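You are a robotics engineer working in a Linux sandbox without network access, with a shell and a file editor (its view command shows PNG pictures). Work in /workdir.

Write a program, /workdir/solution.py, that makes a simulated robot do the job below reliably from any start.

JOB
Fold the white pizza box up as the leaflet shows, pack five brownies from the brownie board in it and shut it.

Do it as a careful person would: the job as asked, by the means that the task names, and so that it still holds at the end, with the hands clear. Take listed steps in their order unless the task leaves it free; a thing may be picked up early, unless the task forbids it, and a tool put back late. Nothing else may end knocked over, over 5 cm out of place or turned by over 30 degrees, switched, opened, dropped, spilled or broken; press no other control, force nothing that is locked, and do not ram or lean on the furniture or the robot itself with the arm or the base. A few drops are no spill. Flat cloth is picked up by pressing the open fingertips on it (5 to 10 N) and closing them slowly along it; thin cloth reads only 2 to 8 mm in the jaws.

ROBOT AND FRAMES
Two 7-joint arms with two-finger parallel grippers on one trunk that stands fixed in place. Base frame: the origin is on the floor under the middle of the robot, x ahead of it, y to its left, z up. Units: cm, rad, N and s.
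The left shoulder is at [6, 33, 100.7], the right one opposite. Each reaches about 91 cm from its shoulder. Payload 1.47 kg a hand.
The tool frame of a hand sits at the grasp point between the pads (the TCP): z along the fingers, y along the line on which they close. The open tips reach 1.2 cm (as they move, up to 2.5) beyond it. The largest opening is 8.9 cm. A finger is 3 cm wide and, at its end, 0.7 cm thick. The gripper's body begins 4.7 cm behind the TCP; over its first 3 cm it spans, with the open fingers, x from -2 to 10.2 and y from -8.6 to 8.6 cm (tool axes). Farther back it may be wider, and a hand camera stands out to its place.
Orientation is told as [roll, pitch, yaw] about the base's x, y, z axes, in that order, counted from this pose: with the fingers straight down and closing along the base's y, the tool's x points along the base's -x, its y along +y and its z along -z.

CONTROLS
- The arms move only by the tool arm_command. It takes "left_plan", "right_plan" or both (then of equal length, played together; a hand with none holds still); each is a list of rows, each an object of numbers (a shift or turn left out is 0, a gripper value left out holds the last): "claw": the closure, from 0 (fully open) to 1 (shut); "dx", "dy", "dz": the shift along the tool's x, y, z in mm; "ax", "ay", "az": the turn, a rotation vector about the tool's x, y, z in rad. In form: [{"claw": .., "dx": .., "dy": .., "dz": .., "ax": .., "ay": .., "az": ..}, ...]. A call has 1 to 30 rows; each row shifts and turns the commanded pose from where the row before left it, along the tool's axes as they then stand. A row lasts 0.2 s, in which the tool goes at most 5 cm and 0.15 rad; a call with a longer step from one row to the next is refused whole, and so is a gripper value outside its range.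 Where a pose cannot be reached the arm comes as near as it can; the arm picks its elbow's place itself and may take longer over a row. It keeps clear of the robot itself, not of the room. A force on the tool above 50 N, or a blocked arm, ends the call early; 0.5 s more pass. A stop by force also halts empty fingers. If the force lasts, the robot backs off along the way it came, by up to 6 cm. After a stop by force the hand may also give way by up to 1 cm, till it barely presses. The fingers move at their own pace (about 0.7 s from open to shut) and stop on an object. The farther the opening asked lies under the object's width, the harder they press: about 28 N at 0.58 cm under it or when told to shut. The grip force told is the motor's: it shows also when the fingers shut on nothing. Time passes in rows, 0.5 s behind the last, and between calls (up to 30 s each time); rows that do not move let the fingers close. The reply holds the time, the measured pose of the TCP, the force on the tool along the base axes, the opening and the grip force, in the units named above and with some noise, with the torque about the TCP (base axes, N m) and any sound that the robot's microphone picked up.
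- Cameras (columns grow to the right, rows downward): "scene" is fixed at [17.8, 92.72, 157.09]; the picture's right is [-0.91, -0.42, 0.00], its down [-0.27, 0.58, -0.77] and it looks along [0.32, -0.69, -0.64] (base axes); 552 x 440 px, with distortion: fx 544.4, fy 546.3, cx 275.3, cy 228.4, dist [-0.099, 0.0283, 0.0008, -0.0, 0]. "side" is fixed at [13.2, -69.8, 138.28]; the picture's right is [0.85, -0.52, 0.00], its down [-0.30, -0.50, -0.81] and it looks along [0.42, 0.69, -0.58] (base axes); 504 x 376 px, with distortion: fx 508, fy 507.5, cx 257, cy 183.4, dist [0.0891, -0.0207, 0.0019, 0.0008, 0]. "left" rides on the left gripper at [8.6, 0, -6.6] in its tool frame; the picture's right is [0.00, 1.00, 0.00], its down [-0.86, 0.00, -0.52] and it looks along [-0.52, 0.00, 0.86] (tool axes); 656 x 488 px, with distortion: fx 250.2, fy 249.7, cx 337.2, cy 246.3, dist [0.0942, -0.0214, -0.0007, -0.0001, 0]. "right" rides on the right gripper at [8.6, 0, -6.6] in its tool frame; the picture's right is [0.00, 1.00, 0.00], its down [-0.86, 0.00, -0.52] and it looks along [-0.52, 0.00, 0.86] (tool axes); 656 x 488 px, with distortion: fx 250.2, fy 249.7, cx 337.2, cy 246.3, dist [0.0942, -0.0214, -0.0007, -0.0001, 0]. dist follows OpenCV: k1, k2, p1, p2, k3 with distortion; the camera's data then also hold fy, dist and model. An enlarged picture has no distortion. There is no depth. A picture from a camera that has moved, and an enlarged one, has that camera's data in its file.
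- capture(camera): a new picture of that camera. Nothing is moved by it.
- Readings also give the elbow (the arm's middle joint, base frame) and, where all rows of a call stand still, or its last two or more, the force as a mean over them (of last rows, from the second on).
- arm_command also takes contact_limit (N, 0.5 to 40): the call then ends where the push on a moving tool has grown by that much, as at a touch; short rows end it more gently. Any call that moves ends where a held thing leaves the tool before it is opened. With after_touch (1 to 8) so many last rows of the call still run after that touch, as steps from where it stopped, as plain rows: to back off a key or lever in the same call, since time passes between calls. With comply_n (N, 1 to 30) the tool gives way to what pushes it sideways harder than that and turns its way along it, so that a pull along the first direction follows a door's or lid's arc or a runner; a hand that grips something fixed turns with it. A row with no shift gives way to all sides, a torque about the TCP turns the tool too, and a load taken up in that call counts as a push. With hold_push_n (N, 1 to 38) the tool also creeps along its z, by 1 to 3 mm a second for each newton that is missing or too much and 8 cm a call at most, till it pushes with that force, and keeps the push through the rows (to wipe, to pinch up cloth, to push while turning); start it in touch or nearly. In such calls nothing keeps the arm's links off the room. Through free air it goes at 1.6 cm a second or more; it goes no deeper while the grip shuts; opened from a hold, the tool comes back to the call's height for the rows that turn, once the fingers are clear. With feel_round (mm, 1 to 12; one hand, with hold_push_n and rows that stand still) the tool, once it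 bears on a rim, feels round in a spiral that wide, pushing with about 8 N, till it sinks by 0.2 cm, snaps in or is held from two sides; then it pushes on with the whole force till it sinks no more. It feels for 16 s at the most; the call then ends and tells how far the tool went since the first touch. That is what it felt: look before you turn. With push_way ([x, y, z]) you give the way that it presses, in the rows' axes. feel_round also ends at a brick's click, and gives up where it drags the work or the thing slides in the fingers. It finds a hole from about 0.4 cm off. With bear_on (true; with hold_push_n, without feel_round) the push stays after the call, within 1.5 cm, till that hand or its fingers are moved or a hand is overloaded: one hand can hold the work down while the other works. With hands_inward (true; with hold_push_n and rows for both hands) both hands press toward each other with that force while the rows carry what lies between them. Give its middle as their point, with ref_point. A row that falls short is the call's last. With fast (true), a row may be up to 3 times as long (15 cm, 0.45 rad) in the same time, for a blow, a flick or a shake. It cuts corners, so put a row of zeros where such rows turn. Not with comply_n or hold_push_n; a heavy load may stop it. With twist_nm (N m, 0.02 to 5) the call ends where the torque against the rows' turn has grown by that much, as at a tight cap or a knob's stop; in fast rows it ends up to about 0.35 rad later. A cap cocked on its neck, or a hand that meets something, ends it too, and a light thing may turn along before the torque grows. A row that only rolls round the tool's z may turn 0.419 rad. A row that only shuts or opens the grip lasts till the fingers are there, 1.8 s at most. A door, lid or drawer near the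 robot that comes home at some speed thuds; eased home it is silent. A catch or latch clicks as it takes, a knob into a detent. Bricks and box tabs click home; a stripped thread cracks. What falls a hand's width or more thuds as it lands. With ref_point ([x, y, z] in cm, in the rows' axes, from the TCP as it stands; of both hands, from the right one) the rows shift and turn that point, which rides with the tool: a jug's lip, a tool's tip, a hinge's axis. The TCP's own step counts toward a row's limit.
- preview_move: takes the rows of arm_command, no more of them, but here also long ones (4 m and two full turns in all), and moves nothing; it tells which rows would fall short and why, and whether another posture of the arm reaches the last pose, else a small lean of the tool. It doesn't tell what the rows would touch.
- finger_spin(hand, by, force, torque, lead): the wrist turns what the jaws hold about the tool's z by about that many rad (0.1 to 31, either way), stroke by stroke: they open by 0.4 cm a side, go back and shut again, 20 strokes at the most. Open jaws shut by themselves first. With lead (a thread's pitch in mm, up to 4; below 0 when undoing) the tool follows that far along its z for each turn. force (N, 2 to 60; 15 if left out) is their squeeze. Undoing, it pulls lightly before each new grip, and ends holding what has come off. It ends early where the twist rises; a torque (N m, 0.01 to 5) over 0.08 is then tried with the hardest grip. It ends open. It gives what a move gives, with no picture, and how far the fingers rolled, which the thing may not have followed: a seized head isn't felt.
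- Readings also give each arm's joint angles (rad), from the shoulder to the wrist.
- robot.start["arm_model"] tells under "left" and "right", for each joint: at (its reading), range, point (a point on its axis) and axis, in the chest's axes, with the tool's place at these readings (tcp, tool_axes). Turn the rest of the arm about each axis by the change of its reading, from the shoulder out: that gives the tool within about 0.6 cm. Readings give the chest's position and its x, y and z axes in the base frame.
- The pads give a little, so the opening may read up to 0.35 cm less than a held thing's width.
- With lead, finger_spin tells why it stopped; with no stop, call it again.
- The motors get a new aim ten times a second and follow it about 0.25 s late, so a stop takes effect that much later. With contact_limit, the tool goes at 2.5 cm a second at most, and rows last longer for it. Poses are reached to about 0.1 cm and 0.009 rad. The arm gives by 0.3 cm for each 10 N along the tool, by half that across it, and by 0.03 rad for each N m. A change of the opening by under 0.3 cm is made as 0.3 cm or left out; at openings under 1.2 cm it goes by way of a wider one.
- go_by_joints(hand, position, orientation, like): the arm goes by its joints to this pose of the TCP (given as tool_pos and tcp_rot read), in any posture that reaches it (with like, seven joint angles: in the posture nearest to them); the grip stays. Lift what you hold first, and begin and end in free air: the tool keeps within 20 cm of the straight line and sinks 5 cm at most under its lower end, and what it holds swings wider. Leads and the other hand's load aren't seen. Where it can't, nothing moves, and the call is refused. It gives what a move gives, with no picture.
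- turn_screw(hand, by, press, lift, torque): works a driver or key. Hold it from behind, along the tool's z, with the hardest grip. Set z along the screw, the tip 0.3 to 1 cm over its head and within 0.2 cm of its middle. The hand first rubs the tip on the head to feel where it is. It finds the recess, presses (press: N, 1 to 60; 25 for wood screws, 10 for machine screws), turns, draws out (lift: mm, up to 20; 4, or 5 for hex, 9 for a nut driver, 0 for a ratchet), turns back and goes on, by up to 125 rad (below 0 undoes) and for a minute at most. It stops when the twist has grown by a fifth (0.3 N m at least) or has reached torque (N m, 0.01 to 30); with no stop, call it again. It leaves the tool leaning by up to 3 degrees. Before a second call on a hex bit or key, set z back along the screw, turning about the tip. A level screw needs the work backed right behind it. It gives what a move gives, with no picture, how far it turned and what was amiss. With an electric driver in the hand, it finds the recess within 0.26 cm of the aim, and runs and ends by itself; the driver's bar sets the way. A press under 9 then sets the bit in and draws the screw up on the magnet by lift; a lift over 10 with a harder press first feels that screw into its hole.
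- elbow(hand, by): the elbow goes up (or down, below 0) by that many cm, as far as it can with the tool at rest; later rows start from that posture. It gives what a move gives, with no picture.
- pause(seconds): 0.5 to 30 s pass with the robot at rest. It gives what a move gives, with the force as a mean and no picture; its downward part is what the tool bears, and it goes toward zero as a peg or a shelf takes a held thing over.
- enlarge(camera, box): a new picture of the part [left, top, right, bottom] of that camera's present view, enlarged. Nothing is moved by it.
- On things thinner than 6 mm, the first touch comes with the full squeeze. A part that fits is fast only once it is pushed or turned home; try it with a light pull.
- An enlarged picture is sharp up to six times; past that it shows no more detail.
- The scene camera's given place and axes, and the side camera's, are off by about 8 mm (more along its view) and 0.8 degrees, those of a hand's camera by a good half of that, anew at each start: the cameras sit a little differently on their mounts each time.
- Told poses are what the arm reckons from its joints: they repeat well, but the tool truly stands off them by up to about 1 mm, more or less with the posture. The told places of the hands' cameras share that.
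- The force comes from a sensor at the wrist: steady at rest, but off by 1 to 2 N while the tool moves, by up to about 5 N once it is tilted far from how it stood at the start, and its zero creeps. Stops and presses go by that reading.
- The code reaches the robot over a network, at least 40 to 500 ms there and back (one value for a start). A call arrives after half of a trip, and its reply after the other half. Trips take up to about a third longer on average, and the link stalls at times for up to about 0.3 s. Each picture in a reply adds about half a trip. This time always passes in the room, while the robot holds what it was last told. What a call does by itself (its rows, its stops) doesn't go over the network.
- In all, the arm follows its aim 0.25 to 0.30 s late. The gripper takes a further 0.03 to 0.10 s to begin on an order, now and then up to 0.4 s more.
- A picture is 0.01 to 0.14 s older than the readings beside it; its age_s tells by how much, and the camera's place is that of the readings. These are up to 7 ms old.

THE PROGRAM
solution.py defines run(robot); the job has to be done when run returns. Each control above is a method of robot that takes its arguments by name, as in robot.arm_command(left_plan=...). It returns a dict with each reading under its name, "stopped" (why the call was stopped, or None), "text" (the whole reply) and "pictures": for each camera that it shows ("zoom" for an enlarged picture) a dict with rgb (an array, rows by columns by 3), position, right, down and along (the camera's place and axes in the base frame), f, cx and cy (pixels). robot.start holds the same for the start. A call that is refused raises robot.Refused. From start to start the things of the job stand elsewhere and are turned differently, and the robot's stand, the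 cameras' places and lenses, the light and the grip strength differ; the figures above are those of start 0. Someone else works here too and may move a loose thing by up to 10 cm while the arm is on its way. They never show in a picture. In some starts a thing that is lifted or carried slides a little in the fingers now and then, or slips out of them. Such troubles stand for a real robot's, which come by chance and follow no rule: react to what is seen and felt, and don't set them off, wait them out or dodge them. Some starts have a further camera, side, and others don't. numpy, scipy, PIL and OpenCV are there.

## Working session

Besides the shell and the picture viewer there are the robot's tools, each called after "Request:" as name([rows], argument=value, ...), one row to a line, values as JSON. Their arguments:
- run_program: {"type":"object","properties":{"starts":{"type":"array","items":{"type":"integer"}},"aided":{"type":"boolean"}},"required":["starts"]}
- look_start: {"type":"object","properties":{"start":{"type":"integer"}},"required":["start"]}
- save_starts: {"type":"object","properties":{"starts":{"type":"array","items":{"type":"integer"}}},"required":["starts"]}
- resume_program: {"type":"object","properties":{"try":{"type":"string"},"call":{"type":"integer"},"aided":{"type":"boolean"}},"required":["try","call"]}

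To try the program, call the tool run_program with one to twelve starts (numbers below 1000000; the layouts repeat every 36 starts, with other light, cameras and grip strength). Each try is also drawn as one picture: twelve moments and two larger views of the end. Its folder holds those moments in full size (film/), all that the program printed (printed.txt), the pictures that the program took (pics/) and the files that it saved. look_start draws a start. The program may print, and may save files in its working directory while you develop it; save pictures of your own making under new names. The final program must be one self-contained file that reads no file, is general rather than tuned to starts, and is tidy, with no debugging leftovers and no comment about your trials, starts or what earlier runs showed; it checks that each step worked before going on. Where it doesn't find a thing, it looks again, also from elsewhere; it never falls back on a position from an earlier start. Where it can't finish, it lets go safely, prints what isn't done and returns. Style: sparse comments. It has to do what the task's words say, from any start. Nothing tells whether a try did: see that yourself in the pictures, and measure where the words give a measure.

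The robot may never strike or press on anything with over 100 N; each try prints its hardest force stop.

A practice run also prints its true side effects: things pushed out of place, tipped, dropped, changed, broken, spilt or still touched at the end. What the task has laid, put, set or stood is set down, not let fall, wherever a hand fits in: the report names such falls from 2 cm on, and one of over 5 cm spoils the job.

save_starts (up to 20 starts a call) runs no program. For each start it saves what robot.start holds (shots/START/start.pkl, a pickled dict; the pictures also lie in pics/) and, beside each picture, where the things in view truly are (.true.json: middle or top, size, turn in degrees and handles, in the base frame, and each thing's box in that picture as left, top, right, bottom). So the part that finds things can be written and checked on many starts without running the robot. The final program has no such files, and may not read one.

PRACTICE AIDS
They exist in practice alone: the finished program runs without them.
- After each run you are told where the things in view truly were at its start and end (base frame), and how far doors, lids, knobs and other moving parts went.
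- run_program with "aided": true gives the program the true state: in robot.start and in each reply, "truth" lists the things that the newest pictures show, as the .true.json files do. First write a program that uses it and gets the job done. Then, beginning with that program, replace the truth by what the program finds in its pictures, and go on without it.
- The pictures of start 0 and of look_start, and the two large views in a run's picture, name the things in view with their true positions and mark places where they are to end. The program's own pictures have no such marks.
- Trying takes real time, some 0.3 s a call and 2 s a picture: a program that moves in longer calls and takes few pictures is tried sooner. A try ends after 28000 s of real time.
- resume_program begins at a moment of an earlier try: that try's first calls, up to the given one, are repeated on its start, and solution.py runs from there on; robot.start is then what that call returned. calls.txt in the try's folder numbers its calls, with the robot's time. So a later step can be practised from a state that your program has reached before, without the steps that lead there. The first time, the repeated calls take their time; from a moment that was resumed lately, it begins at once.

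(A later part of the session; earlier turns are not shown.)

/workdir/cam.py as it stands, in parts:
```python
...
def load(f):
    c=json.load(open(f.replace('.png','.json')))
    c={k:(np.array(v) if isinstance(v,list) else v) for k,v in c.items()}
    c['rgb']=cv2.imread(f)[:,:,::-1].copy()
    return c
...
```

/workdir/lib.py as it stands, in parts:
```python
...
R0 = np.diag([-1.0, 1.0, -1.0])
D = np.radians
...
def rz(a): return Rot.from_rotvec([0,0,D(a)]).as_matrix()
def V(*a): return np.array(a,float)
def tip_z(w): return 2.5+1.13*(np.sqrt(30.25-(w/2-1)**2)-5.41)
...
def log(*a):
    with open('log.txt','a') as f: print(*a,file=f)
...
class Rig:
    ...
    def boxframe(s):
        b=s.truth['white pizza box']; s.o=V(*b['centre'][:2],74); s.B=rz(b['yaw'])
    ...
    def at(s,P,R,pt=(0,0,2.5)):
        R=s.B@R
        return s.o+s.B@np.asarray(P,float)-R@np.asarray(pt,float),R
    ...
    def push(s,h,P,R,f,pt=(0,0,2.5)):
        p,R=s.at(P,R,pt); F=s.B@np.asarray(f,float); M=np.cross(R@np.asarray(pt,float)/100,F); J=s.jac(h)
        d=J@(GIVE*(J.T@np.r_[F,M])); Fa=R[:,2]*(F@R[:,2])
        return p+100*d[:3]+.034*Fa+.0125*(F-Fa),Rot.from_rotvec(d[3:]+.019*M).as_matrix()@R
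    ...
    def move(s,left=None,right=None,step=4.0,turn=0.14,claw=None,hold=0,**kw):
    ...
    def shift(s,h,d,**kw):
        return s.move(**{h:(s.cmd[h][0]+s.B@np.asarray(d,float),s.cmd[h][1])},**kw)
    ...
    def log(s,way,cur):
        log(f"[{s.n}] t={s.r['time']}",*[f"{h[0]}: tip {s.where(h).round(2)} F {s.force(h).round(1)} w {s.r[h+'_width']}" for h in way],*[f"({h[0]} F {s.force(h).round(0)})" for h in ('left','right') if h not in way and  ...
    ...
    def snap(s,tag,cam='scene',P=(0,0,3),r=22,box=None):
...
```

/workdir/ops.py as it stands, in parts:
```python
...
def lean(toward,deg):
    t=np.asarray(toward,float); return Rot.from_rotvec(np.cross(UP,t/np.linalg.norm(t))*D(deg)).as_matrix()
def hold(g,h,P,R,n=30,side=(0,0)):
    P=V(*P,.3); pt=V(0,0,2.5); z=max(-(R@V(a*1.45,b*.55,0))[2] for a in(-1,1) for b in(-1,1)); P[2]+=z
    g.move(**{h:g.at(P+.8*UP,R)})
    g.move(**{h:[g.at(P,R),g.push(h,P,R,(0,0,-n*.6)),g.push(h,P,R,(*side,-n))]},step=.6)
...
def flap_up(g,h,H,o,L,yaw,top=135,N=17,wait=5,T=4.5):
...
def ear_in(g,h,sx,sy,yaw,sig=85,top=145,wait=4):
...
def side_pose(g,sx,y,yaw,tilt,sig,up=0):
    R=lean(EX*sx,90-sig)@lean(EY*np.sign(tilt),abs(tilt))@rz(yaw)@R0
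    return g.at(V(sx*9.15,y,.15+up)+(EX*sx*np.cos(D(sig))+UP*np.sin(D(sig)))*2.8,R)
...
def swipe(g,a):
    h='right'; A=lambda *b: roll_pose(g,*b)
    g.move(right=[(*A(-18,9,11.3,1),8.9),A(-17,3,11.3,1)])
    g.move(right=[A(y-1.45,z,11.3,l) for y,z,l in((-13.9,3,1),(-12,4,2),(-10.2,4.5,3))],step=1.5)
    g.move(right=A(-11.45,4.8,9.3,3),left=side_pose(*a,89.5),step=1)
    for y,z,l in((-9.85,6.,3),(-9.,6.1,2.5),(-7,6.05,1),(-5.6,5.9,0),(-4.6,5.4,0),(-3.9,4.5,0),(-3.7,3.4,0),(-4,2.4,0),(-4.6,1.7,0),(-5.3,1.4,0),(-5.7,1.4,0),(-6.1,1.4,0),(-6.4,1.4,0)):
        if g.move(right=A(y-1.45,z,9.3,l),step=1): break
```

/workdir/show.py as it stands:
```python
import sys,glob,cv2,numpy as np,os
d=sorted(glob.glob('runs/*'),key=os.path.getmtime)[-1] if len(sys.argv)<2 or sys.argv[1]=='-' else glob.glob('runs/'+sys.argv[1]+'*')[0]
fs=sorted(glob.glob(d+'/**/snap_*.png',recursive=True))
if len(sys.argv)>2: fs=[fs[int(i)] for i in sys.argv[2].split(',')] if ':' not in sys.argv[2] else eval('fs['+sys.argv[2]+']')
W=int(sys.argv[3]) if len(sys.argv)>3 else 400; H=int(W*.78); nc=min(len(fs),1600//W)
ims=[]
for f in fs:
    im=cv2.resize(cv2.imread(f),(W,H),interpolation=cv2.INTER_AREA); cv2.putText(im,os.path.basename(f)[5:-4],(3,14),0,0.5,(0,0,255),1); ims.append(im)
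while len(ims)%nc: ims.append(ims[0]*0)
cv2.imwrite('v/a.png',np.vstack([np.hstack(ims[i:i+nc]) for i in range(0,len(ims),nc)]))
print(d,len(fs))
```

```bash
cd /workdir && ./L | cut -c1-250; python3 show.py - : 400
```

```text
[74] t=132.6 l: tip [-0.96  0.31  7.87] F [ 1.5  0.  -1.1] w 0.0  fw=45 iw=64 lbe=1 lfe=84 ls=77 rfe=81 rs=76 wt=4
[76] SNAP a fw=45 iw=64 lbe=1 lfe=84 ls=77 rfe=81 rs=76 wt=4 [([50.9, 9.9, 74.2], 0.0, 0)]
[77] t=136.4 l: tip [9.44 5.11 2.89] F [ 1.7 -0.1 -0.9] w 4.0  fw=45 iw=64 lfe=84 rbe=-1 rfe=81 rs=76 wt=4
[78] t=138.3 l: tip [9.39 5.13 2.89] F [1.3 0.6 0. ] w 0.29  fw=45 iw=64 lfe=84 rbe=-1 rfe=81 rs=80 wt=4
[79] t=143.1 r: tip [ -7.11 -16.49   1.56] F [ 0.2  0.3 -0.2] w 8.9  fw=45 iw=64 lfe=84 ls=77 rbe=-1 rfe=81 rs=80 wt=4
[80] t=144.9 r: tip [ -7.44 -10.22   2.51] F [ 0.9 -1.6  0.4] w 8.9  fw=83 iw=64 lfe=88 ls=77 rbe=-1 rfe=88 rs=79 wt=4
[81] t=146.0 l: tip [9.25 5.37 3.01] F [ 3.8  2.4 -1.4] w 0.29 r: tip [ -5.59 -10.04   2.58] F [-2.  -1.5  0.1] w 8.9  fw=87 iw=64 lfe=89 ls=84 rbe=-1 rfe=89 rs=90 wt=4
[82] t=147.1 r: tip [-5.52 -9.96  3.22] F [-1.2 -1.1 -0.3] w 8.9 (l F [ 3.  2. -1.])  fw=88 iw=64 lfe=90 ls=89 rbe=-1 rfe=90 rs=90 wt=4
[83] t=147.9 r: tip [-5.32 -9.57  3.24] F [-2.6 -4.6  0.1] w 8.9 (l F [ 4.  5. -1.])  fw=90 iw=64 lfe=90 ls=89 rbe=-1 rfe=90 rs=90 wt=5
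[84] t=149.0 r: tip [-4.92 -9.04  3.06] F [ -5.5 -14.3   1.4] w 8.96 (l F [ 6. 14. -0.])  fw=91 iw=64 lfe=108 ls=89 rbe=-1 rfe=107 rs=90 wt=10
[85] t=149.8 r: tip [-4.56 -8.57  3.09] F [ -7.  -21.1   4.6] w 8.99 (l F [ 9. 21. -1.])  fw=92 iw=64 lfe=116 ls=89 rbe=-1 rfe=115 rs=90 wt=15
[86] t=150.9 r: tip [-4.45 -7.87  3.17] F [-13.3 -29.3  16. ] w 8.99 (l F [14. 25. -1.])  fw=91 iw=64 lfe=116 ls=88 rbe=-1 rfe=115 rs=91 wt=17
[87] t=151.8 r: tip [-4.22 -7.2   3.32] F [-16.4 -34.3  26.8] w 8.99 (l F [18. 27. -1.])  fw=91 iw=64 lfe=117 ls=88 rbe=-1 rfe=116 rs=91 wt=19
[88] t=152.6 r: tip [-3.94 -7.28  3.31] F [ 1.2 -1.4 -0.7] w 8.9 (l F [4. 2. 0.]) stopped in row 1 (right hand): the force on the tool passed its limit at 59 N (the readings are from after the stop); the commanded pose is now the measured one fw=91 i
[89] SNAP pull fw=90 iw=64 lfe=91 ls=82 rbe=-1 rfe=90 rs=90 wt=7 [([52.2, 13.6, 74.2], 0.0, 0)]
[90] SNAP pull fw=90 iw=64 lfe=91 ls=81 rbe=-1 rfe=90 rs=90 wt=7 [([52.2, 13.6, 74.1], 0.0, 0)]
[91] t=154.0 r: tip [-4.   -7.32  3.2 ] F [-0.2 -4.5  3.9] w 8.93 (l F [2. 3. 0.])  fw=91 iw=64 lfe=91 ls=81 rbe=-1 rfe=90 rs=90 wt=7 stops so far: 1, the hardest at 59 N
[92] t=155.1 r: tip [-3.83 -7.31  3.07] F [ 0.3 -5.2  8.4] w 8.99 (l F [2. 3. 0.])  fw=90 iw=64 lfe=90 ls=83 rbe=-1 rfe=90 rs=90 wt=7 stops so far: 1, the hardest at 59 N
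[93] SNAP down fw=90 iw=64 lfe=90 ls=83 rbe=-1 rfe=90 rs=90 wt=7 [([52.2, 13.6, 74.1], 0.0, 0)]
runs/031_start24 4
```

```bash
cd /workdir && python3 - <<'EOF'
s=open('ops.py').read()
s=s.replace("((-9.85,6.,3),(-9.,6.1,2.5),(-7,6.05,1),(-5.6,5.9,0),(-4.6,5.4,0),","((-9.85,6.7,3),(-8.,6.7,2),(-6.3,6.6,1),(-5.6,6.,0),(-4.6,5.4,0),")
open('ops.py','w').write(s)
EOF
./B 029 73
```

```text
Tue Dec 29 02:41:09 2026
```

Request:
resume_program(try="029_start24", call=73, aided=true)

```text
start 24: the program ran to its end; ended at 161 s after 26 calls; force stops 0; side effects: sale box inner is still touched; sale box right side is still touched; picture: runs/032_start24/film.png
truly, at the start (base frame, cm): white pizza box middle [52.1, 10.0, 74.1], turned 0.0 degrees; brownie middle [64.8, -31.1, 75.9], turned 97.0 degrees; white pizza box inside top [52.1, 10.1, 74.3], turned 0.0 degrees; brownie middle [63.6, -23.8, 75.9], turned 105.0 degrees; brownie middle [56.5, -32.5, 75.9], turned 96.0 degrees; brownie middle [47.5, -30.3, 75.9], turned 100.0 degrees; brownie middle [55.2, -25.2, 75.9], turned 102.0 degrees; white pizza box left side middle [40.4, 9.9, 74.1], turned to 0.0 degrees (shut 90.0, open 0.0); white pizza box left back ear middle [40.4, 22.1, 74.1], turned to 0.0 degrees (shut 90.0, open 0.0); white pizza box left front ear middle [40.5, -2.3, 74.1], turned to -0.0 degrees (shut 90.0, open 0.0); white pizza box back wall middle [52.1, 22.2, 74.1], turned to -0.0 degrees (shut 90.0, open 0.0); white pizza box front wall middle [52.2, -2.3, 74.1], turned to -0.0 degrees (shut 90.0, open 0.0); white pizza box wall top middle [52.2, -5.1, 74.1], turned to -0.0 degrees (shut 90.0, open 0.0); white pizza box right side middle [63.8, 10.0,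 74.1], turned to 0.0 degrees (shut 90.0, open 0.0); white pizza box inner wall middle [52.2, -8.0, 74.1], turned to 0.0 degrees (shut 90.0, open 0.0); white pizza box right back ear middle [63.8, 22.2, 74.1], turned to 0.0 degrees (shut 90.0, open 0.0)
truly, at the end (base frame, cm): white pizza box middle [50.8, 9.0, 74.1], turned 2.0 degrees; brownie middle [64.8, -31.1, 75.9], turned 97.0 degrees; white pizza box inside top [50.8, 9.2, 74.3], turned 2.0 degrees; brownie middle [63.6, -23.8, 75.9], turned 105.0 degrees; brownie middle [56.5, -32.5, 75.9], turned 96.0 degrees; brownie middle [47.5, -30.3, 75.9], turned 100.0 degrees; brownie middle [55.2, -25.2, 75.9], turned 102.0 degrees; white pizza box left front ear middle [44.9, -0.5, 76.7], turned to 90.1 degrees (shut 90.0, open 0.0); white pizza box inner wall middle [51.1, 0.5, 77.4], turned to 133.1 degrees (shut 90.0, open 0.0); white pizza box right back ear middle [59.5, 21.5, 76.7], turned to -1.1 degrees (shut 90.0, open 0.0); white pizza box front wall middle [51.1, -0.6, 76.7], turned to 90.6 degrees (shut 90.0, open 0.0); white pizza box wall top middle [51.1, -0.4, 79.6], turned to 29.5 degrees (shut 90.0, open 0.0); white pizza box right side middle [59.9, 9.4, 76.7], turned to 90.2 degrees (shut 90.0, open 0.0); white pizza box left side middle [41.6, 8.7, 76.7], turned to 90.3 degrees (shut 90.0, open 0.0); white pizza box right front ear middle [57.3, -0.1, 76.7], turned to 90.0 degrees (shut 90.0, open 0.0); white pizza box back wall middle [50.3, 21.2, 74.2], turned to 0.0 degrees (shut 90.0, open 0.0)
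truly, parts that move: white pizza box left side turns from 90 (shut) to 0 (open) degrees: 0 at the start, 0 to 90.6 on the way, 90.3 at the end; white pizza box left back ear turns from 90 (shut) to 0 (open) degrees: 0 at the start, 0 to 0.7 on the way, 0.7 at the end; white pizza box left front ear turns from 90 (shut) to 0 (open) degrees: -0 at the start, -0 to 90.1 on the way, 90.1 at the end; white pizza box back wall turns from 90 (shut) to 0 (open) degrees: -0 at the start, -0.4 to 0.1 on the way, 0 at the end; white pizza box front wall turns from 90 (shut) to 0 (open) degrees: -0 at the start, -0 to 90.6 on the way, 90.6 at the end; white pizza box wall top turns from 90 (shut) to 0 (open) degrees: -0 at the start, -0 to 29.5 on the way, 29.5 at the end; white pizza box right side turns from 90 (shut) to 0 (open) degrees: 0 at the start, 0 to 90.2 on the way, 90.2 at the end; white pizza box inner wall turns from 90 (shut) to 0 (open) degrees: 0 at the start, 0 to 138.4 on the way, 133.1 at the end
```

```bash
cd /workdir && ./L | cut -c1-250 | tail -n +7; python3 show.py - : 400
```

```text
[81] t=146.0 l: tip [9.25 5.37 3.01] F [ 3.8  2.4 -1.4] w 0.29 r: tip [ -5.59 -10.04   2.58] F [-2.  -1.5  0.1] w 8.9  fw=87 iw=64 lfe=89 ls=84 rbe=-1 rfe=89 rs=90 wt=4
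[82] t=147.1 r: tip [-5.59 -9.97  3.58] F [-1.  -0.8  0.6] w 8.9  fw=80 iw=64 lfe=89 ls=89 rbe=-1 rfe=89 rs=90 wt=4
[83] t=148.1 r: tip [-5.15 -8.52  3.74] F [-1.9 -1.2  1.3] w 8.93 (l F [ 4.  2. -1.])  fw=88 iw=68 lfe=90 ls=90 rbe=-1 rfe=90 rs=90 wt=5
[84] t=149.2 r: tip [-4.9  -7.34  3.66] F [-1.5 -1.   1.2] w 8.9 (l F [ 3.  2. -2.])  fw=90 iw=77 lfe=90 ls=90 rbe=-1 rfe=90 rs=90 wt=6
[85] t=150.2 r: tip [-4.64 -6.99  3.43] F [-1.4 -0.6  3.2] w 8.93 (l F [ 4.  1. -1.])  fw=90 iw=84 lfe=90 ls=89 rbe=-1 rfe=90 rs=90 wt=7
[86] t=151.3 r: tip [-4.7  -5.97  3.15] F [-1.5 -0.5  4.4] w 8.93 (l F [ 3.  2. -1.])  fw=90 iw=95 lfe=90 ls=89 rbe=-1 rfe=90 rs=90 wt=10
[87] t=152.2 r: tip [-4.76 -5.33  2.68] F [-1.8 -0.6  3.4] w 8.96 (l F [ 4.  1. -1.])  fw=90 iw=107 lfe=90 ls=90 rbe=-1 rfe=90 rs=90 wt=11
[88] t=153.1 r: tip [-4.9  -5.    2.13] F [-1.1  1.3  2.2] w 8.96  fw=85 iw=119 lfe=89 ls=90 rbe=-1 rfe=89 rs=90 wt=12
[89] t=154.2 r: tip [-4.89 -5.23  1.21] F [-0.7  2.1  3.1] w 8.96  fw=88 iw=129 lfe=90 ls=91 rbe=-1 rfe=90 rs=90 wt=12
[90] t=155.1 r: tip [-4.9  -5.78  0.52] F [-0.4  2.5  3.2] w 8.96  fw=90 iw=138 lfe=90 ls=90 rbe=-1 rfe=90 rs=90 wt=12
[91] t=155.9 r: tip [-4.84 -6.18  0.4 ] F [0.2 5.4 3.9] w 8.96 (l F [ 2. -4. -1.])  fw=90 iw=138 lfe=90 ls=90 rbe=-1 rfe=90 rs=90 wt=16
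[92] t=156.8 r: tip [-4.86 -6.5   0.34] F [0.7 7.2 3.8] w 8.93 (l F [ 1. -5. -1.])  fw=91 iw=137 lfe=90 ls=90 rbe=-1 rfe=90 rs=90 wt=18
[93] t=157.6 r: tip [-4.92 -6.77  0.31] F [0.1 8.3 3.1] w 8.93 (l F [ 1. -7. -1.])  fw=91 iw=136 lfe=90 ls=90 rbe=-1 rfe=90 rs=90 wt=20
[94] t=158.5 r: tip [-4.91 -7.07  0.31] F [1.  9.4 1.3] w 8.9 (l F [ 1. -8. -1.])  fw=91 iw=136 lfe=90 ls=90 rbe=-1 rfe=90 rs=90 wt=22
[95] SNAP pull fw=91 iw=136 lfe=90 ls=90 rbe=-1 rfe=90 rs=90 wt=22 [([50.8, 9.0, 74.2], 2.0, 0)]
[96] SNAP pull fw=91 iw=136 lfe=90 ls=90 rbe=-1 rfe=90 rs=90 wt=23 [([50.8, 9.0, 74.2], 2.0, 0)]
[97] t=159.9 r: tip [-4.79 -7.17  0.11] F [1.3 7.4 6. ] w 8.93 (l F [ 1. -8. -1.])  fw=91 iw=135 lfe=90 ls=90 rbe=-1 rfe=90 rs=90 wt=25
[98] t=161.0 r: tip [-4.8  -7.18 -0.41] F [0.1 7.1 4.2] w 8.96 (l F [ 1. -8. -2.])  fw=91 iw=133 lfe=90 ls=90 rbe=-1 rfe=90 rs=90 wt=29
[99] SNAP down fw=91 iw=133 lfe=90 ls=90 rbe=-1 rfe=90 rs=90 wt=29 [([50.8, 9.0, 74.1], 2.0, 0)]
runs/032_start24 4
```

```bash
cd /workdir && cat > e.py <<'EOF'
def run(robot):
    np.set_printoptions(suppress=True,linewidth=200)
    g=Rig(robot); a=(g,1,5,90,35)
    def S(psi,x,y,z):
        R=rz(90+psi)@R0; k=np.sign((rz(90)@R0)[0,1])
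        c=[R@V(i*1.45,k*j,1.2) for i in(-1,1) for j in(4.45,5.1)]; m=R@V(0,k*4.7,1.2)
        return g.at((x-m[0],y-min(p[1] for p in c),z+1.2),R,(0,0,0))
    g.move(right=[S(0,-.5,-7.4,1.8)]+[S(p,-.5-2*np.sin(D(2*p)),-7.4,1.8) for p in(15,30,45,60,75,90)],step=2)
    R=rz(180)@R0
    def Pn(w,yin,z): return (*g.at((-.5,yin-w/2,z),R,(0,0,tip_z(w))),w)
    for w,y,z in((6.5,-7.4,1.8),(4.5,-7.4,1.7),(3.2,-7.4,1.6),(2.5,-7.45,1.5)):
        g.move(right=Pn(w,y,z),hold=2)
    g.move(left=(*side_pose(*a,89),3),hold=2)
    for w,y,z in((1.8,-8.1,1.5),(0,-9.35,1.5)):
        g.move(right=Pn(w,y,z),hold=3); log(g.r['right_grip_force'])
    g.snap('pinch',cam='left'); g.snap('pinch',cam='right')
    for i in range(3): g.shift('right',(0,0,-.35),step=.2)
    g.snap('down',cam='left')
    g.move(right=Pn(3,-7.85,.6),hold=3)
    g.snap('end',cam='left')
EOF
./B 032 90
```

```text
Tue Dec 29 02:43:17 2026
```

Request:
resume_program(try="032_start24", call=90, aided=true)

```text
start 24: the program ran to its end; ended at 175 s after 16 calls; force stops 0; side effects: sale box front is still touched; sale box inner is still touched; picture: runs/033_start24/film.png
truly, at the start (base frame, cm): white pizza box middle [52.1, 10.0, 74.1], turned 0.0 degrees; brownie middle [64.8, -31.1, 75.9], turned 97.0 degrees; white pizza box inside top [52.1, 10.1, 74.3], turned 0.0 degrees; brownie middle [63.6, -23.8, 75.9], turned 105.0 degrees; brownie middle [56.5, -32.5, 75.9], turned 96.0 degrees; brownie middle [47.5, -30.3, 75.9], turned 100.0 degrees; brownie middle [55.2, -25.2, 75.9], turned 102.0 degrees; white pizza box left side middle [40.4, 9.9, 74.1], turned to 0.0 degrees (shut 90.0, open 0.0); white pizza box left back ear middle [40.4, 22.1, 74.1], turned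 to 0.0 degrees (shut 90.0, open 0.0); white pizza box left front ear middle [40.5, -2.3, 74.1], turned to -0.0 degrees (shut 90.0, open 0.0); white pizza box back wall middle [52.1, 22.2, 74.1], turned to -0.0 degrees (shut 90.0, open 0.0); white pizza box front wall middle [52.2, -2.3, 74.1], turned to -0.0 degrees (shut 90.0, open 0.0); white pizza box wall top middle [52.2, -5.1, 74.1], turned to -0.0 degrees (shut 90.0, open 0.0); white pizza box right side middle [63.8, 10.0, 74.1], turned to 0.0 degrees (shut 90.0, open 0.0); white pizza box inner wall middle [52.2, -8.0, 74.1], turned to 0.0 degrees (shut 90.0, open 0.0); white pizza box right back ear middle [63.8, 22.2, 74.1], turned to 0.0 degrees (shut 90.0, open 0.0)
truly, at the end (base frame, cm): white pizza box middle [51.6, 8.9, 74.2], turned 0.0 degrees; brownie middle [64.8, -31.1, 75.9], turned 97.0 degrees; white pizza box inside top [51.6, 9.1, 74.3], turned 0.0 degrees; brownie middle [63.6, -23.8, 75.9], turned 105.0 degrees; brownie middle [56.5, -32.5, 75.9], turned 96.0 degrees; brownie middle [47.5, -30.3, 75.9], turned 100.0 degrees; brownie middle [55.2, -25.2, 75.9], turned 102.0 degrees; white pizza box inner wall middle [51.6, 0.8, 77.7], turned to 112.7 degrees (shut 90.0, open 0.0); white pizza box front wall middle [51.7, -0.8, 76.8], turned to 88.5 degrees (shut 90.0, open 0.0); white pizza box wall top middle [51.7, -0.7, 79.6], turned to 38.5 degrees (shut 90.0, open 0.0); white pizza box left front ear middle [45.3, -0.5, 76.9], turned to 89.5 degrees (shut 90.0, open 0.0); white pizza box right back ear middle [60.8, 21.1, 76.7], turned to -1.1 degrees (shut 90.0, open 0.0); white pizza box right front ear middle [58.0, -0.4, 76.9], turned to 89.5 degrees (shut 90.0, open 0.0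); white pizza box right side middle [60.8, 9.0, 76.7], turned to 88.0 degrees (shut 90.0, open 0.0); white pizza box back wall middle [51.5, 21.1, 74.2], turned to 0.2 degrees (shut 90.0, open 0.0); white pizza box left side middle [42.4, 8.8, 76.7], turned to 88.0 degrees (shut 90.0, open 0.0)
truly, parts that move: white pizza box left side turns from 90 (shut) to 0 (open) degrees: 0 at the start, 0 to 90.6 on the way, 88 at the end; white pizza box left back ear turns from 90 (shut) to 0 (open) degrees: 0 at the start, 0 to 0.7 on the way, 0.7 at the end; white pizza box left front ear turns from 90 (shut) to 0 (open) degrees: -0 at the start, -0 to 90 on the way, 89.5 at the end; white pizza box back wall turns from 90 (shut) to 0 (open) degrees: -0 at the start, -0.6 to 0.2 on the way, 0.2 at the end; white pizza box front wall turns from 90 (shut) to 0 (open) degrees: -0 at the start, -0 to 90.6 on the way, 88.5 at the end; white pizza box wall top turns from 90 (shut) to 0 (open) degrees: -0 at the start, -0 to 58.3 on the way, 38.5 at the end; white pizza box right side turns from 90 (shut) to 0 (open) degrees: 0 at the start, 0 to 90.7 on the way, 88 at the end; white pizza box inner wall turns from 90 (shut) to 0 (open) degrees: 0 at the start, 0 to 138.4 on the way, 112.7 at the end
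```

```bash
cd /workdir && ./L | cut -c1-250; python3 show.py - : 400
```

```text
[91] t=158.3 r: tip [ -0.77 -11.69   0.29] F [-2.1  3.4 -0.4] w 8.9 (l F [ 4. -3. -1.])  fw=90 iw=137 lfe=90 ls=89 rbe=-1 rfe=90 rs=90 wt=10
[92] t=159.6 r: tip [ -0.77 -10.48   1.11] F [-2.   3.4 -0.6] w 6.56 (l F [ 4. -3. -1.])  fw=90 iw=136 lfe=90 ls=89 rbe=-1 rfe=90 rs=90 wt=11
[93] t=160.8 r: tip [-0.75 -9.5   1.42] F [-1.7  2.9 -0.2] w 4.51 (l F [ 3. -3. -1.])  fw=90 iw=137 lfe=90 ls=89 rbe=-1 rfe=90 rs=90 wt=11
[94] t=162.1 r: tip [-0.74 -8.89  1.46] F [-1.6  2.6  0.3] w 3.26 (l F [ 3. -2. -1.])  fw=90 iw=138 lfe=90 ls=89 rbe=-1 rfe=90 rs=90 wt=11
[95] t=163.4 r: tip [-0.72 -8.65  1.4 ] F [-2.6  1.3  1.5] w 2.85 (l F [ 4. -1. -1.])  fw=90 iw=138 lfe=90 ls=90 rbe=-1 rfe=90 rs=90 wt=13
[96] t=164.6 l: tip [9.07 5.16 2.92] F [ 1.6  0.2 -1.3] w 3.01  fw=90 iw=138 lfe=90 ls=90 rbe=-1 rfe=90 rs=90 wt=13
[97] t=167.5 r: tip [-0.57 -8.97  1.48] F [ 0.   0.4 -0.1] w 2.27  fw=90 iw=135 lfe=90 ls=90 rbe=-1 rfe=90 rs=90 wt=23
10.2
[98] t=168.9 r: tip [-0.61 -9.37  1.42] F [ 0.   0.5 -0.1] w 1.82  bw=-1 fw=91 iw=132 lfe=90 ls=90 rbe=-1 rfe=90 rs=90 wt=32
16.9
[99] SNAP pinch fw=91 iw=132 lfe=90 ls=90 rbe=-1 rfe=90 rs=90 wt=33 [([51.4, 9.4, 74.2], 0.0, 0)]
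[100] SNAP pinch fw=91 iw=131 lfe=90 ls=90 rbe=-1 rfe=90 rs=90 wt=34 [([51.4, 9.5, 74.2], 0.0, 0)]
[101] t=170.9 r: tip [-0.51 -9.35  1.36] F [-0.4 -0.3  2.9] w 1.34  bw=-1 fw=91 iw=128 lfe=90 ls=90 rbe=-1 rfe=90 rs=90 wt=44
[102] t=172.0 r: tip [-0.47 -9.39  1.23] F [-1.9 -2.6  9.6] w 1.09  fw=91 iw=124 lfe=90 ls=90 rbe=-1 rfe=90 rs=91 wt=52
[103] t=173.6 r: tip [-0.4  -9.37  1.17] F [-3.8 -4.  13.7] w 0.93  fw=90 iw=121 lfe=90 ls=91 rbe=-1 rfe=90 rs=91 wt=58
[104] SNAP down fw=90 iw=121 lfe=90 ls=91 rbe=-1 rfe=90 rs=91 wt=58 [([51.6, 9.9, 74.2], 0.0, 0)]
[105] t=175.2 r: tip [-0.64 -9.4   0.54] F [ 0.   0.4 -0.2] w 3.07  fw=88 iw=113 lfe=90 ls=88 rbe=-1 rfe=90 rs=88 wt=39
[106] SNAP end fw=88 iw=113 lfe=90 ls=88 rbe=-1 rfe=90 rs=88 wt=38 [([51.6, 8.9, 74.2], 0.0, 0)]
runs/033_start24 4
```

```bash
cd /workdir && cat > e.py <<'EOF'
def run(robot):
    np.set_printoptions(suppress=True,linewidth=200)
    g=Rig(robot); a=(g,1,5,90,35)
    g.move(left=side_pose(*a,89,9)); g.snap('a',P=(0,-10,5),r=14); g.boxframe()
    RL=lean((-.5,1,0),35)@rz(270)@R0
    low=min(((R_:=RL@V(i*1.45,j*.55,0))[2] for i in(-1,1) for j in(-1,1)))
    g.move(left=[(*g.at((-6,4,13),rz(200)@R0),0),g.at((-6.5,-3,10),RL),g.at((-6.5,-9.3,7.2),RL)])
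    for z,f in((5.9,5),(5.8,12),(5.7,20),(5.6,27),(5.5,33),(5.5,38)):
        g.move(left=g.push('left',(-6.5,-9.3,z),RL,(0,0,-f)),step=.6)
    g.snap('press',cam='right')
    g.move(left=g.at((-6.5,-8.5,8.5),RL))
    g.move(right=(*g.cmd['right'],3),hold=3)
    g.snap('end',cam='right'); g.shift('right',(0,0,8)); g.snap('end',cam='right')
EOF
./B 033 103
```

```text
Tue Dec 29 02:46:08 2026
```

Request:
resume_program(try="033_start24", call=103, aided=true)

```text
start 24: the program ran to its end; ended at 192 s after 16 calls; force stops 0; side effects: none; picture: runs/034_start24/film.png
truly, at the start (base frame, cm): white pizza box middle [52.1, 10.0, 74.1], turned 0.0 degrees; brownie middle [64.8, -31.1, 75.9], turned 97.0 degrees; white pizza box inside top [52.1, 10.1, 74.3], turned 0.0 degrees; brownie middle [63.6, -23.8, 75.9], turned 105.0 degrees; brownie middle [56.5, -32.5, 75.9], turned 96.0 degrees; brownie middle [47.5, -30.3, 75.9], turned 100.0 degrees; brownie middle [55.2, -25.2, 75.9], turned 102.0 degrees; white pizza box left side middle [40.4, 9.9, 74.1], turned to 0.0 degrees (shut 90.0, open 0.0); white pizza box left back ear middle [40.4, 22.1, 74.1], turned to 0.0 degrees (shut 90.0, open 0.0); white pizza box left front ear middle [40.5, -2.3, 74.1], turned to -0.0 degrees (shut 90.0, open 0.0); white pizza box back wall middle [52.1, 22.2, 74.1], turned to -0.0 degrees (shut 90.0, open 0.0); white pizza box front wall middle [52.2, -2.3, 74.1], turned to -0.0 degrees (shut 90.0, open 0.0); white pizza box wall top middle [52.2, -5.1, 74.1], turned to -0.0 degrees (shut 90.0, open 0.0); white pizza box right side middle [63.8, 10.0, 74.1], turned to 0.0 degrees (shut 90.0, open 0.0); white pizza box inner wall middle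 [52.2, -8.0, 74.1], turned to 0.0 degrees (shut 90.0, open 0.0); white pizza box right back ear middle [63.8, 22.2, 74.1], turned to 0.0 degrees (shut 90.0, open 0.0)
truly, at the end (base frame, cm): white pizza box middle [51.8, 9.8, 74.2], turned 0.0 degrees; brownie middle [64.8, -31.1, 75.9], turned 97.0 degrees; white pizza box inside top [51.8, 10.0, 74.3], turned 0.0 degrees; brownie middle [63.6, -23.8, 75.9], turned 105.0 degrees; brownie middle [56.5, -32.5, 75.9], turned 96.0 degrees; brownie middle [47.5, -30.3, 75.9], turned 100.0 degrees; brownie middle [55.2, -25.2, 75.9], turned 102.0 degrees; white pizza box wall top middle [51.8, 0.5, 79.3], turned to 80.3 degrees (shut 90.0, open 0.0); white pizza box inner wall middle [51.8, 0.9, 76.9], turned to 98.8 degrees (shut 90.0, open 0.0); white pizza box front wall middle [51.8, 0.2, 76.7], turned to 89.5 degrees (shut 90.0, open 0.0); white pizza box left side middle [42.6, 9.8, 76.7], turned to 90.6 degrees (shut 90.0, open 0.0); white pizza box right front ear middle [58.0, 0.5, 76.7], turned to 89.6 degrees (shut 90.0, open 0.0); white pizza box right side middle [60.9, 9.9, 76.7], turned to 90.7 degrees (shut 90.0, open 0.0); white pizza box left back ear middle [42.7, 22.0, 76.7], turned to 0.7 degrees (shut 90.0, open 0.0); white pizza box back wall middle [51.7, 22.1, 74.2], turned to -0.1 degrees (shut 90.0, open 0.0); white pizza box right back ear middle [60.9, 22.0, 76.7], turned to -1.1 degrees (shut 90.0, open 0.0)
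truly, parts that move: white pizza box left side turns from 90 (shut) to 0 (open) degrees: 0 at the start, 0 to 90.6 on the way, 90.6 at the end; white pizza box left back ear turns from 90 (shut) to 0 (open) degrees: 0 at the start, 0 to 0.7 on the way, 0.7 at the end; white pizza box left front ear turns from 90 (shut) to 0 (open) degrees: -0 at the start, -0 to -0 on the way, -0 at the end; white pizza box back wall turns from 90 (shut) to 0 (open) degrees: -0 at the start, -0.6 to -0 on the way, -0.1 at the end; white pizza box front wall turns from 90 (shut) to 0 (open) degrees: -0 at the start, -0 to 90.6 on the way, 89.5 at the end; white pizza box wall top turns from 90 (shut) to 0 (open) degrees: -0 at the start, -0 to 81.9 on the way, 80.3 at the end; white pizza box right side turns from 90 (shut) to 0 (open) degrees: 0 at the start, 0 to 90.7 on the way, 90.7 at the end; white pizza box inner wall turns from 90 (shut) to 0 (open) degrees: 0 at the start, 0 to 138.4 on the way, 98.8 at the end
```

```bash
cd /workdir && ./L | cut -c1-350; python3 show.py - : 400
```

```text
[104] t=174.8 l: tip [ 9.03  5.21 11.95] F [ 1.6  0.2 -0.9] w 3.01 (r F [-2. -3. 14.])  fw=90 iw=121 lbe=1 ls=91 rbe=-1 rfe=90 rs=91 wt=59
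[106] SNAP a fw=90 iw=121 lbe=1 ls=91 rbe=-1 rfe=90 rs=91 wt=59 [([51.7, 9.9, 74.2], 0.0, 0)]
[107] t=181.4 l: tip [-6.74 -9.01  7.16] F [ 0.   2.6 -0.5] w 0.0 (r F [-2. -3. 13.])  fw=90 iw=120 lbe=1 ls=91 rbe=-1 rfe=90 rs=91 wt=60
[108] t=182.7 l: tip [-6.76 -9.1   5.72] F [-0.2  1.1  1.3] w 0.0 (r F [-0. -3. 12.])  fw=90 iw=120 lbe=1 ls=91 rbe=-1 rfe=90 rs=91 wt=60
[109] t=183.6 l: tip [-6.79 -9.1   5.67] F [-1.1  1.7  7.7] w 0.0 (r F [ 0. -3. 12.])  fw=90 iw=120 lbe=1 ls=91 rbe=-1 rfe=90 rs=91 wt=60
[110] t=184.4 l: tip [-6.76 -9.06  5.6 ] F [-2.1  1.6 17.3] w 0.0 (r F [ 1. -3. 12.])  fw=90 iw=119 lbe=1 ls=91 rbe=-1 rfe=90 rs=91 wt=60
[111] t=185.3 l: tip [-6.77 -9.08  5.58] F [-1.7  2.6 29.9] w 0.0 (r F [-1. -3. 12.])  fw=90 iw=119 lbe=1 ls=91 rbe=-1 rfe=90 rs=91 wt=61
[112] t=186.2 l: tip [-6.76 -9.07  5.49] F [-2.4  3.2 36.6] w 0.0 (r F [ 3. -1.  8.])  fw=90 iw=113 lbe=1 ls=91 rbe=-1 rfe=90 rs=91 wt=67
[113] t=187.0 l: tip [-6.75 -9.02  5.34] F [-2.1  4.  41.8] w 0.0 (r F [ 2. -2.  7.])  fw=90 iw=99 lbe=1 ls=91 rbe=-1 rfe=90 rs=91 wt=82 heard: click, click
[114] SNAP press fw=90 iw=99 lbe=1 ls=91 rbe=-1 rfe=90 rs=91 wt=82 [([51.7, 9.9, 74.2], 0.0, 0)]
[115] t=188.3 l: tip [-6.77 -8.3   8.41] F [ 0.7  0.3 -2.3] w 0.0 (r F [ 2. -2.  7.])  fw=90 iw=99 lbe=1 ls=91 rbe=-1 rfe=90 rs=91 wt=82
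[116] t=190.5 r: tip [-1.07 -9.4   0.92] F [0.3 0.1 0.4] w 3.04  fw=90 iw=99 lbe=1 ls=91 rbe=-1 rfe=90 rs=91 wt=80
[117] SNAP end fw=90 iw=99 lbe=1 ls=91 rbe=-1 rfe=90 rs=91 wt=80 [([51.8, 9.8, 74.2], 0.0, 0)]
[118] t=191.7 r: tip [-1.42 -9.39  8.35] F [-0.1 -0.2  0.1] w 3.04  fw=90 iw=99 lbe=1 ls=91 rbe=-1 rfe=90 rs=91 wt=80
[119] SNAP end fw=90 iw=99 lbe=1 ls=91 rbe=-1 rfe=90 rs=91 wt=80 [([51.8, 9.8, 74.2], 0.0, 0)]
runs/034_start24 4
```

```bash
cd /workdir
cat > e.py <<'EOF'
def run(robot):
    np.set_printoptions(suppress=True,linewidth=200)
    g=Rig(robot)
    g.move(left=g.at((-9,8,13),rz(270)@R0))
    g.shift('right',(0,0,.8)); g.shift('right',(0,-7,0),step=2); g.snap('a',P=(0,0,3)); g.boxframe()
    for sx in(-1,1): ear_in(g,'left',sx,1,270,sig=90,top=142)
    g.snap('ears',P=(0,8,3),r=18)
    g.move(right=(*g.cmd['right'],3),hold=3); g.shift('right',(0,0,9)); g.snap('a',P=(0,20,3)); g.boxframe()
    RH=lean((0,-1,0),30)@rz(180)@R0
    g.move(left=g.at((-14,26,13),rz(270)@R0)); g.move(left=g.at((-14,26,12),rz(0)@R0),right=(*g.at((3,24,11),RH),0))
    hold(g,'right',(3,24),RH,33,(-6,0))
    flap_up(g,'left',(-8.73,25.5),(-1,0),4.42,0,top=140)
    g.snap('w1',P=(0,24,3),r=18)
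EOF
./B 034 115
```

```text
Tue Dec 29 02:48:55 2026
```

Request:
resume_program(try="034_start24", call=115, aided=true)

```text
start 24: the program ran to its end; ended at 252 s after 31 calls; force stops 0; side effects: sale box lid is still touched; picture: runs/035_start24/film.png
truly, at the start (base frame, cm): white pizza box middle [52.1, 10.0, 74.1], turned 0.0 degrees; brownie middle [64.8, -31.1, 75.9], turned 97.0 degrees; white pizza box inside top [52.1, 10.1, 74.3], turned 0.0 degrees; brownie middle [63.6, -23.8, 75.9], turned 105.0 degrees; brownie middle [56.5, -32.5, 75.9], turned 96.0 degrees; brownie middle [47.5, -30.3, 75.9], turned 100.0 degrees; brownie middle [55.2, -25.2, 75.9], turned 102.0 degrees; white pizza box left side middle [40.4, 9.9, 74.1], turned to 0.0 degrees (shut 90.0, open 0.0); white pizza box left back ear middle [40.4, 22.1, 74.1], turned to 0.0 degrees (shut 90.0, open 0.0); white pizza box left front ear middle [40.5, -2.3, 74.1], turned to -0.0 degrees (shut 90.0, open 0.0); white pizza box back wall middle [52.1, 22.2, 74.1], turned to -0.0 degrees (shut 90.0, open 0.0); white pizza box front wall middle [52.2, -2.3, 74.1], turned to -0.0 degrees (shut 90.0, open 0.0); white pizza box wall top middle [52.2, -5.1, 74.1], turned to -0.0 degrees (shut 90.0, open 0.0); white pizza box right side middle [63.8, 10.0, 74.1], turned to 0.0 degrees (shut 90.0, open 0.0); white pizza box inner wall middle [52.2, -8.0, 74.1], turned to 0.0 degrees (shut 90.0, open 0.0); white pizza box right back ear middle [63.8, 22.2, 74.1], turned to 0.0 degrees (shut 90.0, open 0.0)
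truly, at the end (base frame, cm): white pizza box middle [53.2, 2.6, 74.2], turned -3.0 degrees; brownie middle [64.8, -31.1, 75.9], turned 97.0 degrees; white pizza box inside top [53.2, 2.7, 74.3], turned -3.0 degrees; brownie middle [63.6, -23.8, 75.9], turned 105.0 degrees; brownie middle [56.5, -32.5, 75.9], turned 96.0 degrees; brownie middle [47.5, -30.3, 75.9], turned 100.0 degrees; brownie middle [55.2, -25.2, 75.9], turned 102.0 degrees; white pizza box lid middle [54.3, 26.5, 74.1], turned to 0.0 degrees (shut 90.0, open 0.0); white pizza box right lid wing middle [65.1, 26.3, 74.2], turned to 0.1 degrees (shut 90.0, open 0.0); white pizza box back wall middle [53.8, 14.8, 74.1], turned to -0.0 degrees (shut 90.0, open 0.0); white pizza box left lid wing middle [43.7, 27.3, 74.2], turned to 0.8 degrees (shut 90.0, open 0.0); white pizza box lid flap middle [54.9, 37.7, 74.2], turned to 0.0 degrees (shut 90.0, open 0.0); white pizza box right back ear middle [60.0, 12.2, 76.7], turned to 76.9 degrees (shut 90.0, open 0.0); white pizza box left back ear middle [47.4, 12.8, 76.7], turned to 78.3 degrees (shut 90.0, open 0.0); white pizza box right side middle [62.3, 2.1, 76.7], turned to 90.6 degrees (shut 90.0, open 0.0); white pizza box left side middle [44.1, 3.0, 76.7], turned to 90.5 degrees (shut 90.0, open 0.0)
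truly, parts that move: white pizza box left side turns from 90 (shut) to 0 (open) degrees: 0 at the start, 0 to 90.6 on the way, 90.5 at the end; white pizza box left back ear turns from 90 (shut) to 0 (open) degrees: 0 at the start, 0 to 136.6 on the way, 78.3 at the end; white pizza box left front ear turns from 90 (shut) to 0 (open) degrees: -0 at the start, -0 to -0 on the way, -0 at the end; white pizza box back wall turns from 90 (shut) to 0 (open) degrees: -0 at the start, -0.3 to 0.2 on the way, -0 at the end; white pizza box front wall turns from 90 (shut) to 0 (open) degrees: -0 at the start, -0 to 90.5 on the way, 89.5 at the end; white pizza box wall top turns from 90 (shut) to 0 (open) degrees: -0 at the start, -0 to 81.9 on the way, 80.2 at the end; white pizza box right side turns from 90 (shut) to 0 (open) degrees: 0 at the start, 0 to 90.7 on the way, 90.6 at the end; white pizza box inner wall turns from 90 (shut) to 0 (open) degrees: 0 at the start, 0 to 121.1 on the way, 98.9 at the end
```

```bash
cd /workdir && ./L | cut -c1-250; python3 show.py - : 400
```

```text
[116] t=190.8 l: tip [-9.23  8.13 12.89] F [ 0.2 -0.2  0.3] w 0.0 (r F [ 0. -2.  8.])  fw=90 iw=99 lbe=1 ls=91 rfe=90 rs=91 wt=82
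[117] t=191.7 r: tip [-1.4  -9.36  1.09] F [-0.2  0.3 -0.1] w 0.93  fw=90 iw=99 lbe=1 ls=91 rfe=90 rs=91 wt=82
[118] t=193.1 r: tip [ -1.36 -16.33   1.21] F [ 0.1  0.4 -0.2] w 0.93  fw=90 iw=99 lbe=1 ls=91 rfe=90 rs=91 wt=82
[120] SNAP a fw=90 iw=99 lbe=1 ls=91 rfe=90 rs=91 wt=82 [([51.5, 2.9, 74.4], 0.0, 1)]
[121] t=195.7 l: tip [-11.54  13.16   3.03] F [-0.1 -0.2  0.3] w 0.0  fw=90 iw=99 lbe=1 ls=91 rfe=90 rs=91 wt=82
[122] t=198.7 l: tip [-5.57  7.92  3.  ] F [0.7 0.5 0.3] w 0.0  fw=90 iw=99 lbe=137 ls=91 rbe=-1 rfe=90 rs=91 wt=82
[123] wait [0.5 0.3 0.5] [-0.5  0.1  0. ]
[124] t=204.8 l: tip [-5.66 11.07  9.02] F [0.2 0.2 0.3] w 0.0  fw=90 iw=99 lbe=78 ls=91 rbe=-1 rfe=90 rs=91 wt=82
[125] t=206.8 l: tip [11.27 13.18  3.04] F [-0.2  0.   0.5] w 0.0  fw=90 iw=99 ls=91 rbe=-1 rfe=90 rs=91 wt=82
[126] t=209.7 l: tip [5.28 7.97 2.99] F [-0.4  0.2 -0.3] w 0.0  fw=90 iw=99 lbe=78 ls=91 rbe=134 rfe=90 rs=91 wt=82
[127] wait [-0.7  0.2  0.3] [ 0.2  0.  -0.1]
[128] t=216.6 l: tip [ 5.34 11.    9.01] F [0.2 0.1 0.1] w 0.0  fw=90 iw=99 lbe=78 ls=91 rbe=77 rfe=90 rs=91 wt=82
[129] SNAP ears fw=90 iw=99 lbe=78 ls=91 rbe=77 rfe=90 rs=91 wt=82 [([51.5, 2.9, 74.3], 0.0, 1)]
[130] t=218.4 r: tip [-1.17 -9.37  1.15] F [-0.1  0.1 -0.1] w 3.04  fw=90 iw=99 lbe=78 ls=91 rbe=77 rfe=90 rs=91 wt=80
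[131] t=219.7 r: tip [-1.2  -9.37 10.16] F [-0.2  0.1 -0.2] w 3.04  fw=90 iw=99 lbe=78 ls=91 rbe=77 rfe=90 rs=91 wt=80
[132] SNAP a fw=90 iw=99 lbe=78 ls=91 rbe=77 rfe=90 rs=91 wt=80 [([51.5, 2.9, 74.2], 0.0, 0)]
[133] t=222.0 l: tip [-14.24  26.19  12.84] F [ 0.  -0.1  0. ] w 0.0  fw=90 iw=99 lbe=78 ls=91 rfe=90 rs=91 wt=80
[135] t=230.5 l: tip [-14.26  26.29  11.77] F [0.  0.2 0.4] w 0.0 r: tip [ 3.03 24.05 10.92] F [-0.3 -1.2 -0.3] w 0.0  lbe=78 ls=91 rbe=77 rs=91
[136] t=232.0 r: tip [ 3.03 23.99  1.23] F [-0.2 -1.1 -0.6] w 0.0  lbe=78 ls=91 rbe=77 rs=91
[137] t=235.0 r: tip [ 3.04 24.07  0.43] F [-0.6 -1.8  1.9] w 0.0 stopped in row 9 (right hand): the arm was blocked (hand on something outside); the commanded pose is now the measured one lbe=78 ls=91 rbe=77 rs=91 stops so far: 1
[138] t=236.6 l: tip [-15.69  25.72   0.47] F [ 0.  -0.2  0.1] w 0.0 (r F [-1. -2.  3.])  lbe=78 ls=91 rbe=77 rs=91 stops so far: 1
[139] t=238.7 l: tip [-13.79  25.67   0.07] F [-2.8  0.   0.2] w 0.0  lbe=78 llw=1 ls=91 rbe=77 rs=91 stops so far: 1
  edge [-12.34  25.67   0.11] [-2.8  0.2  0.1]
[140] t=239.8 l: tip [-12.98  25.64   0.  ] F [-3.8  1.   1.4] w 0.0 (r F [ 2. -1.  3.])  lbe=78 ls=91 rbe=77 rs=91 stops so far: 1
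  edge [-11.53  25.64   0.04] [-3.8  1.2  1.3]
[141] t=240.8 l: tip [-12.27  25.68  -0.02] F [-4.7  0.3  3. ] w 0.0 (r F [ 2. -1.  3.])  lbe=78 ls=91 rbe=77 rs=91 stops so far: 1
  edge [-10.82  25.68   0.01] [-4.7  0.5  2.9]
[142] t=241.9 l: tip [-11.55  25.69   0.  ] F [-5.3  1.5  3.8] w 0.0 (r F [ 2. -1.  3.])  lbe=78 ls=91 rbe=77 rs=91 stops so far: 1
[143] t=244.8 l: tip [-5.41 25.7   2.2 ] F [-0.2  0.1  0.3] w 0.0 (r F [ 0. -2.  4.])  lbe=78 llw=1 ls=91 rbe=77 rs=91 stops so far: 1
[144] wait [0.  0.1 0.2] [ 0.8 -1.8  3.7]
[145] t=252.2 l: tip [-11.04  25.72   8.75] F [ 0.2 -0.2  0. ] w 0.0 (r F [ 1. -2.  4.])  lbe=78 llw=1 ls=90 rbe=77 rs=91 stops so far: 1
[146] SNAP w1 lbe=78 llw=1 ls=90 rbe=77 rs=91 [([53.2, 2.6, 74.2], -3.0, 0)]
runs/035_start24 4
```

```bash
cd /workdir && cat > t1.py <<'EOF'
import pickle,numpy as np
RESUME=None
exec(open('lib.py').read())
np.set_printoptions(suppress=True,precision=2,linewidth=200)
def recs(run):
    f=open(f'runs/{run}_start24/data.pkl','rb');o=[]
    while 1:
        try:o.append(pickle.load(f))
        except EOFError:return o
st=pickle.load(open('shots/24/start.pkl','rb'))
class Rb: start=st
g=Rig(Rb)
for run in('035','028','021'):
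  for h,c,p,q,F,M,hold,stop in recs(run):
    if stop or np.linalg.norm(F)>22:
        g.r=dict(st); g.r[h+'_joint angles']=q
        a=g.push(h,p[0]-g.o,p[1],(0,0,-33),(0,0,0))
        print(run,h,p[0],np.array(q),np.array(F),'cmd-p',c[0]-p[0],'33N:',a[0]-p[0],np.degrees(Rot.from_matrix(a[1]@p[1].T).magnitude()).round(1),(stop or'')[:50])
EOF
python3 t1.py | awk 'NR<4 || NR%6==0'; python3 -c "
import pickle;m=pickle.load(open('/workdir/shots/24/start.pkl','rb'))['arm_model'];print(m['right'])"
```

```text
035 right [54.54 25.72 76.6 ] [ 0.82  1.06 -0.01  1.13  0.62  0.65  0.37] [-0.6 -1.8  1.9] cmd-p [0. 0. 0.] 33N: [-0.79 -0.65 -3.23] 2.4 stopped in row 9 (right hand): the arm was blocked
028 left [51.67 -0.62 76.39] [-0.51  0.98  0.98  2.12 -0.41  0.22 -2.6 ] [ 2.   4.4 31.6] cmd-p [-0.62 -0.03 -1.99] 33N: [-0.6   0.54 -2.24] 1.9 
028 left [51.63  9.83 76.48] [-0.71  0.82  1.    2.22 -0.42  0.37 -2.66] [ 2.9  2.2 24.2] cmd-p [-0.51 -0.05 -1.42] 33N: [-0.73  0.38 -2.  ] 1.6 
021 right [49.04  6.75 76.45] [-0.21  0.87  0.87  2.03 -0.52  0.29  0.86] [-6.5 -1.5 32.2] cmd-p [-0.02 -0.87 -2.01] 33N: [-0.58 -0.72 -2.38] 1.9 
{'at': [-1.33221, -0.32498, 0.96848, 2.03715, 0.27541, 1.30306, 2.67891], 'range': [[-3.05433, 3.05433], [-2.02458, 2.05949], [-3.05433, 3.05433], [-0.05236, 3.15905], [-3.05433, 3.05433], [-1.65806, 3.10669], [-3.05433, 3.05433]], 'point': [[6.0, -33.0, 0.0], [6.0, -33.0, 0.0], [3.79, -23.91, 27.77], [8.66, -25.62, 28.72], [40.91, -39.39, 26.85], [40.91, -39.39, 26.85], [47.7, -42.8, 17.15]], 'axis': [[0.0, 0.0, 1.0], [0.9717, 0.2363, 0.0], [-0.0755, 0.3103, 0.9476], [0.3659, 0.8927, -0.2632], [0.8625, -0.4315, -0.2644], [0.4472, 0.8944, -0.0009], [-0.0003, -0.0009, -1.0]], 'slides': [False, False, False, False, False, False, False], 'tcp': [47.7, -42.81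, 2.17], 'tool_axes': [[-1.0, 0.0009, 0.0003], [0.0009, 1.0, -0.0009], [-0.0003, -0.0009, -1.0]]}
```

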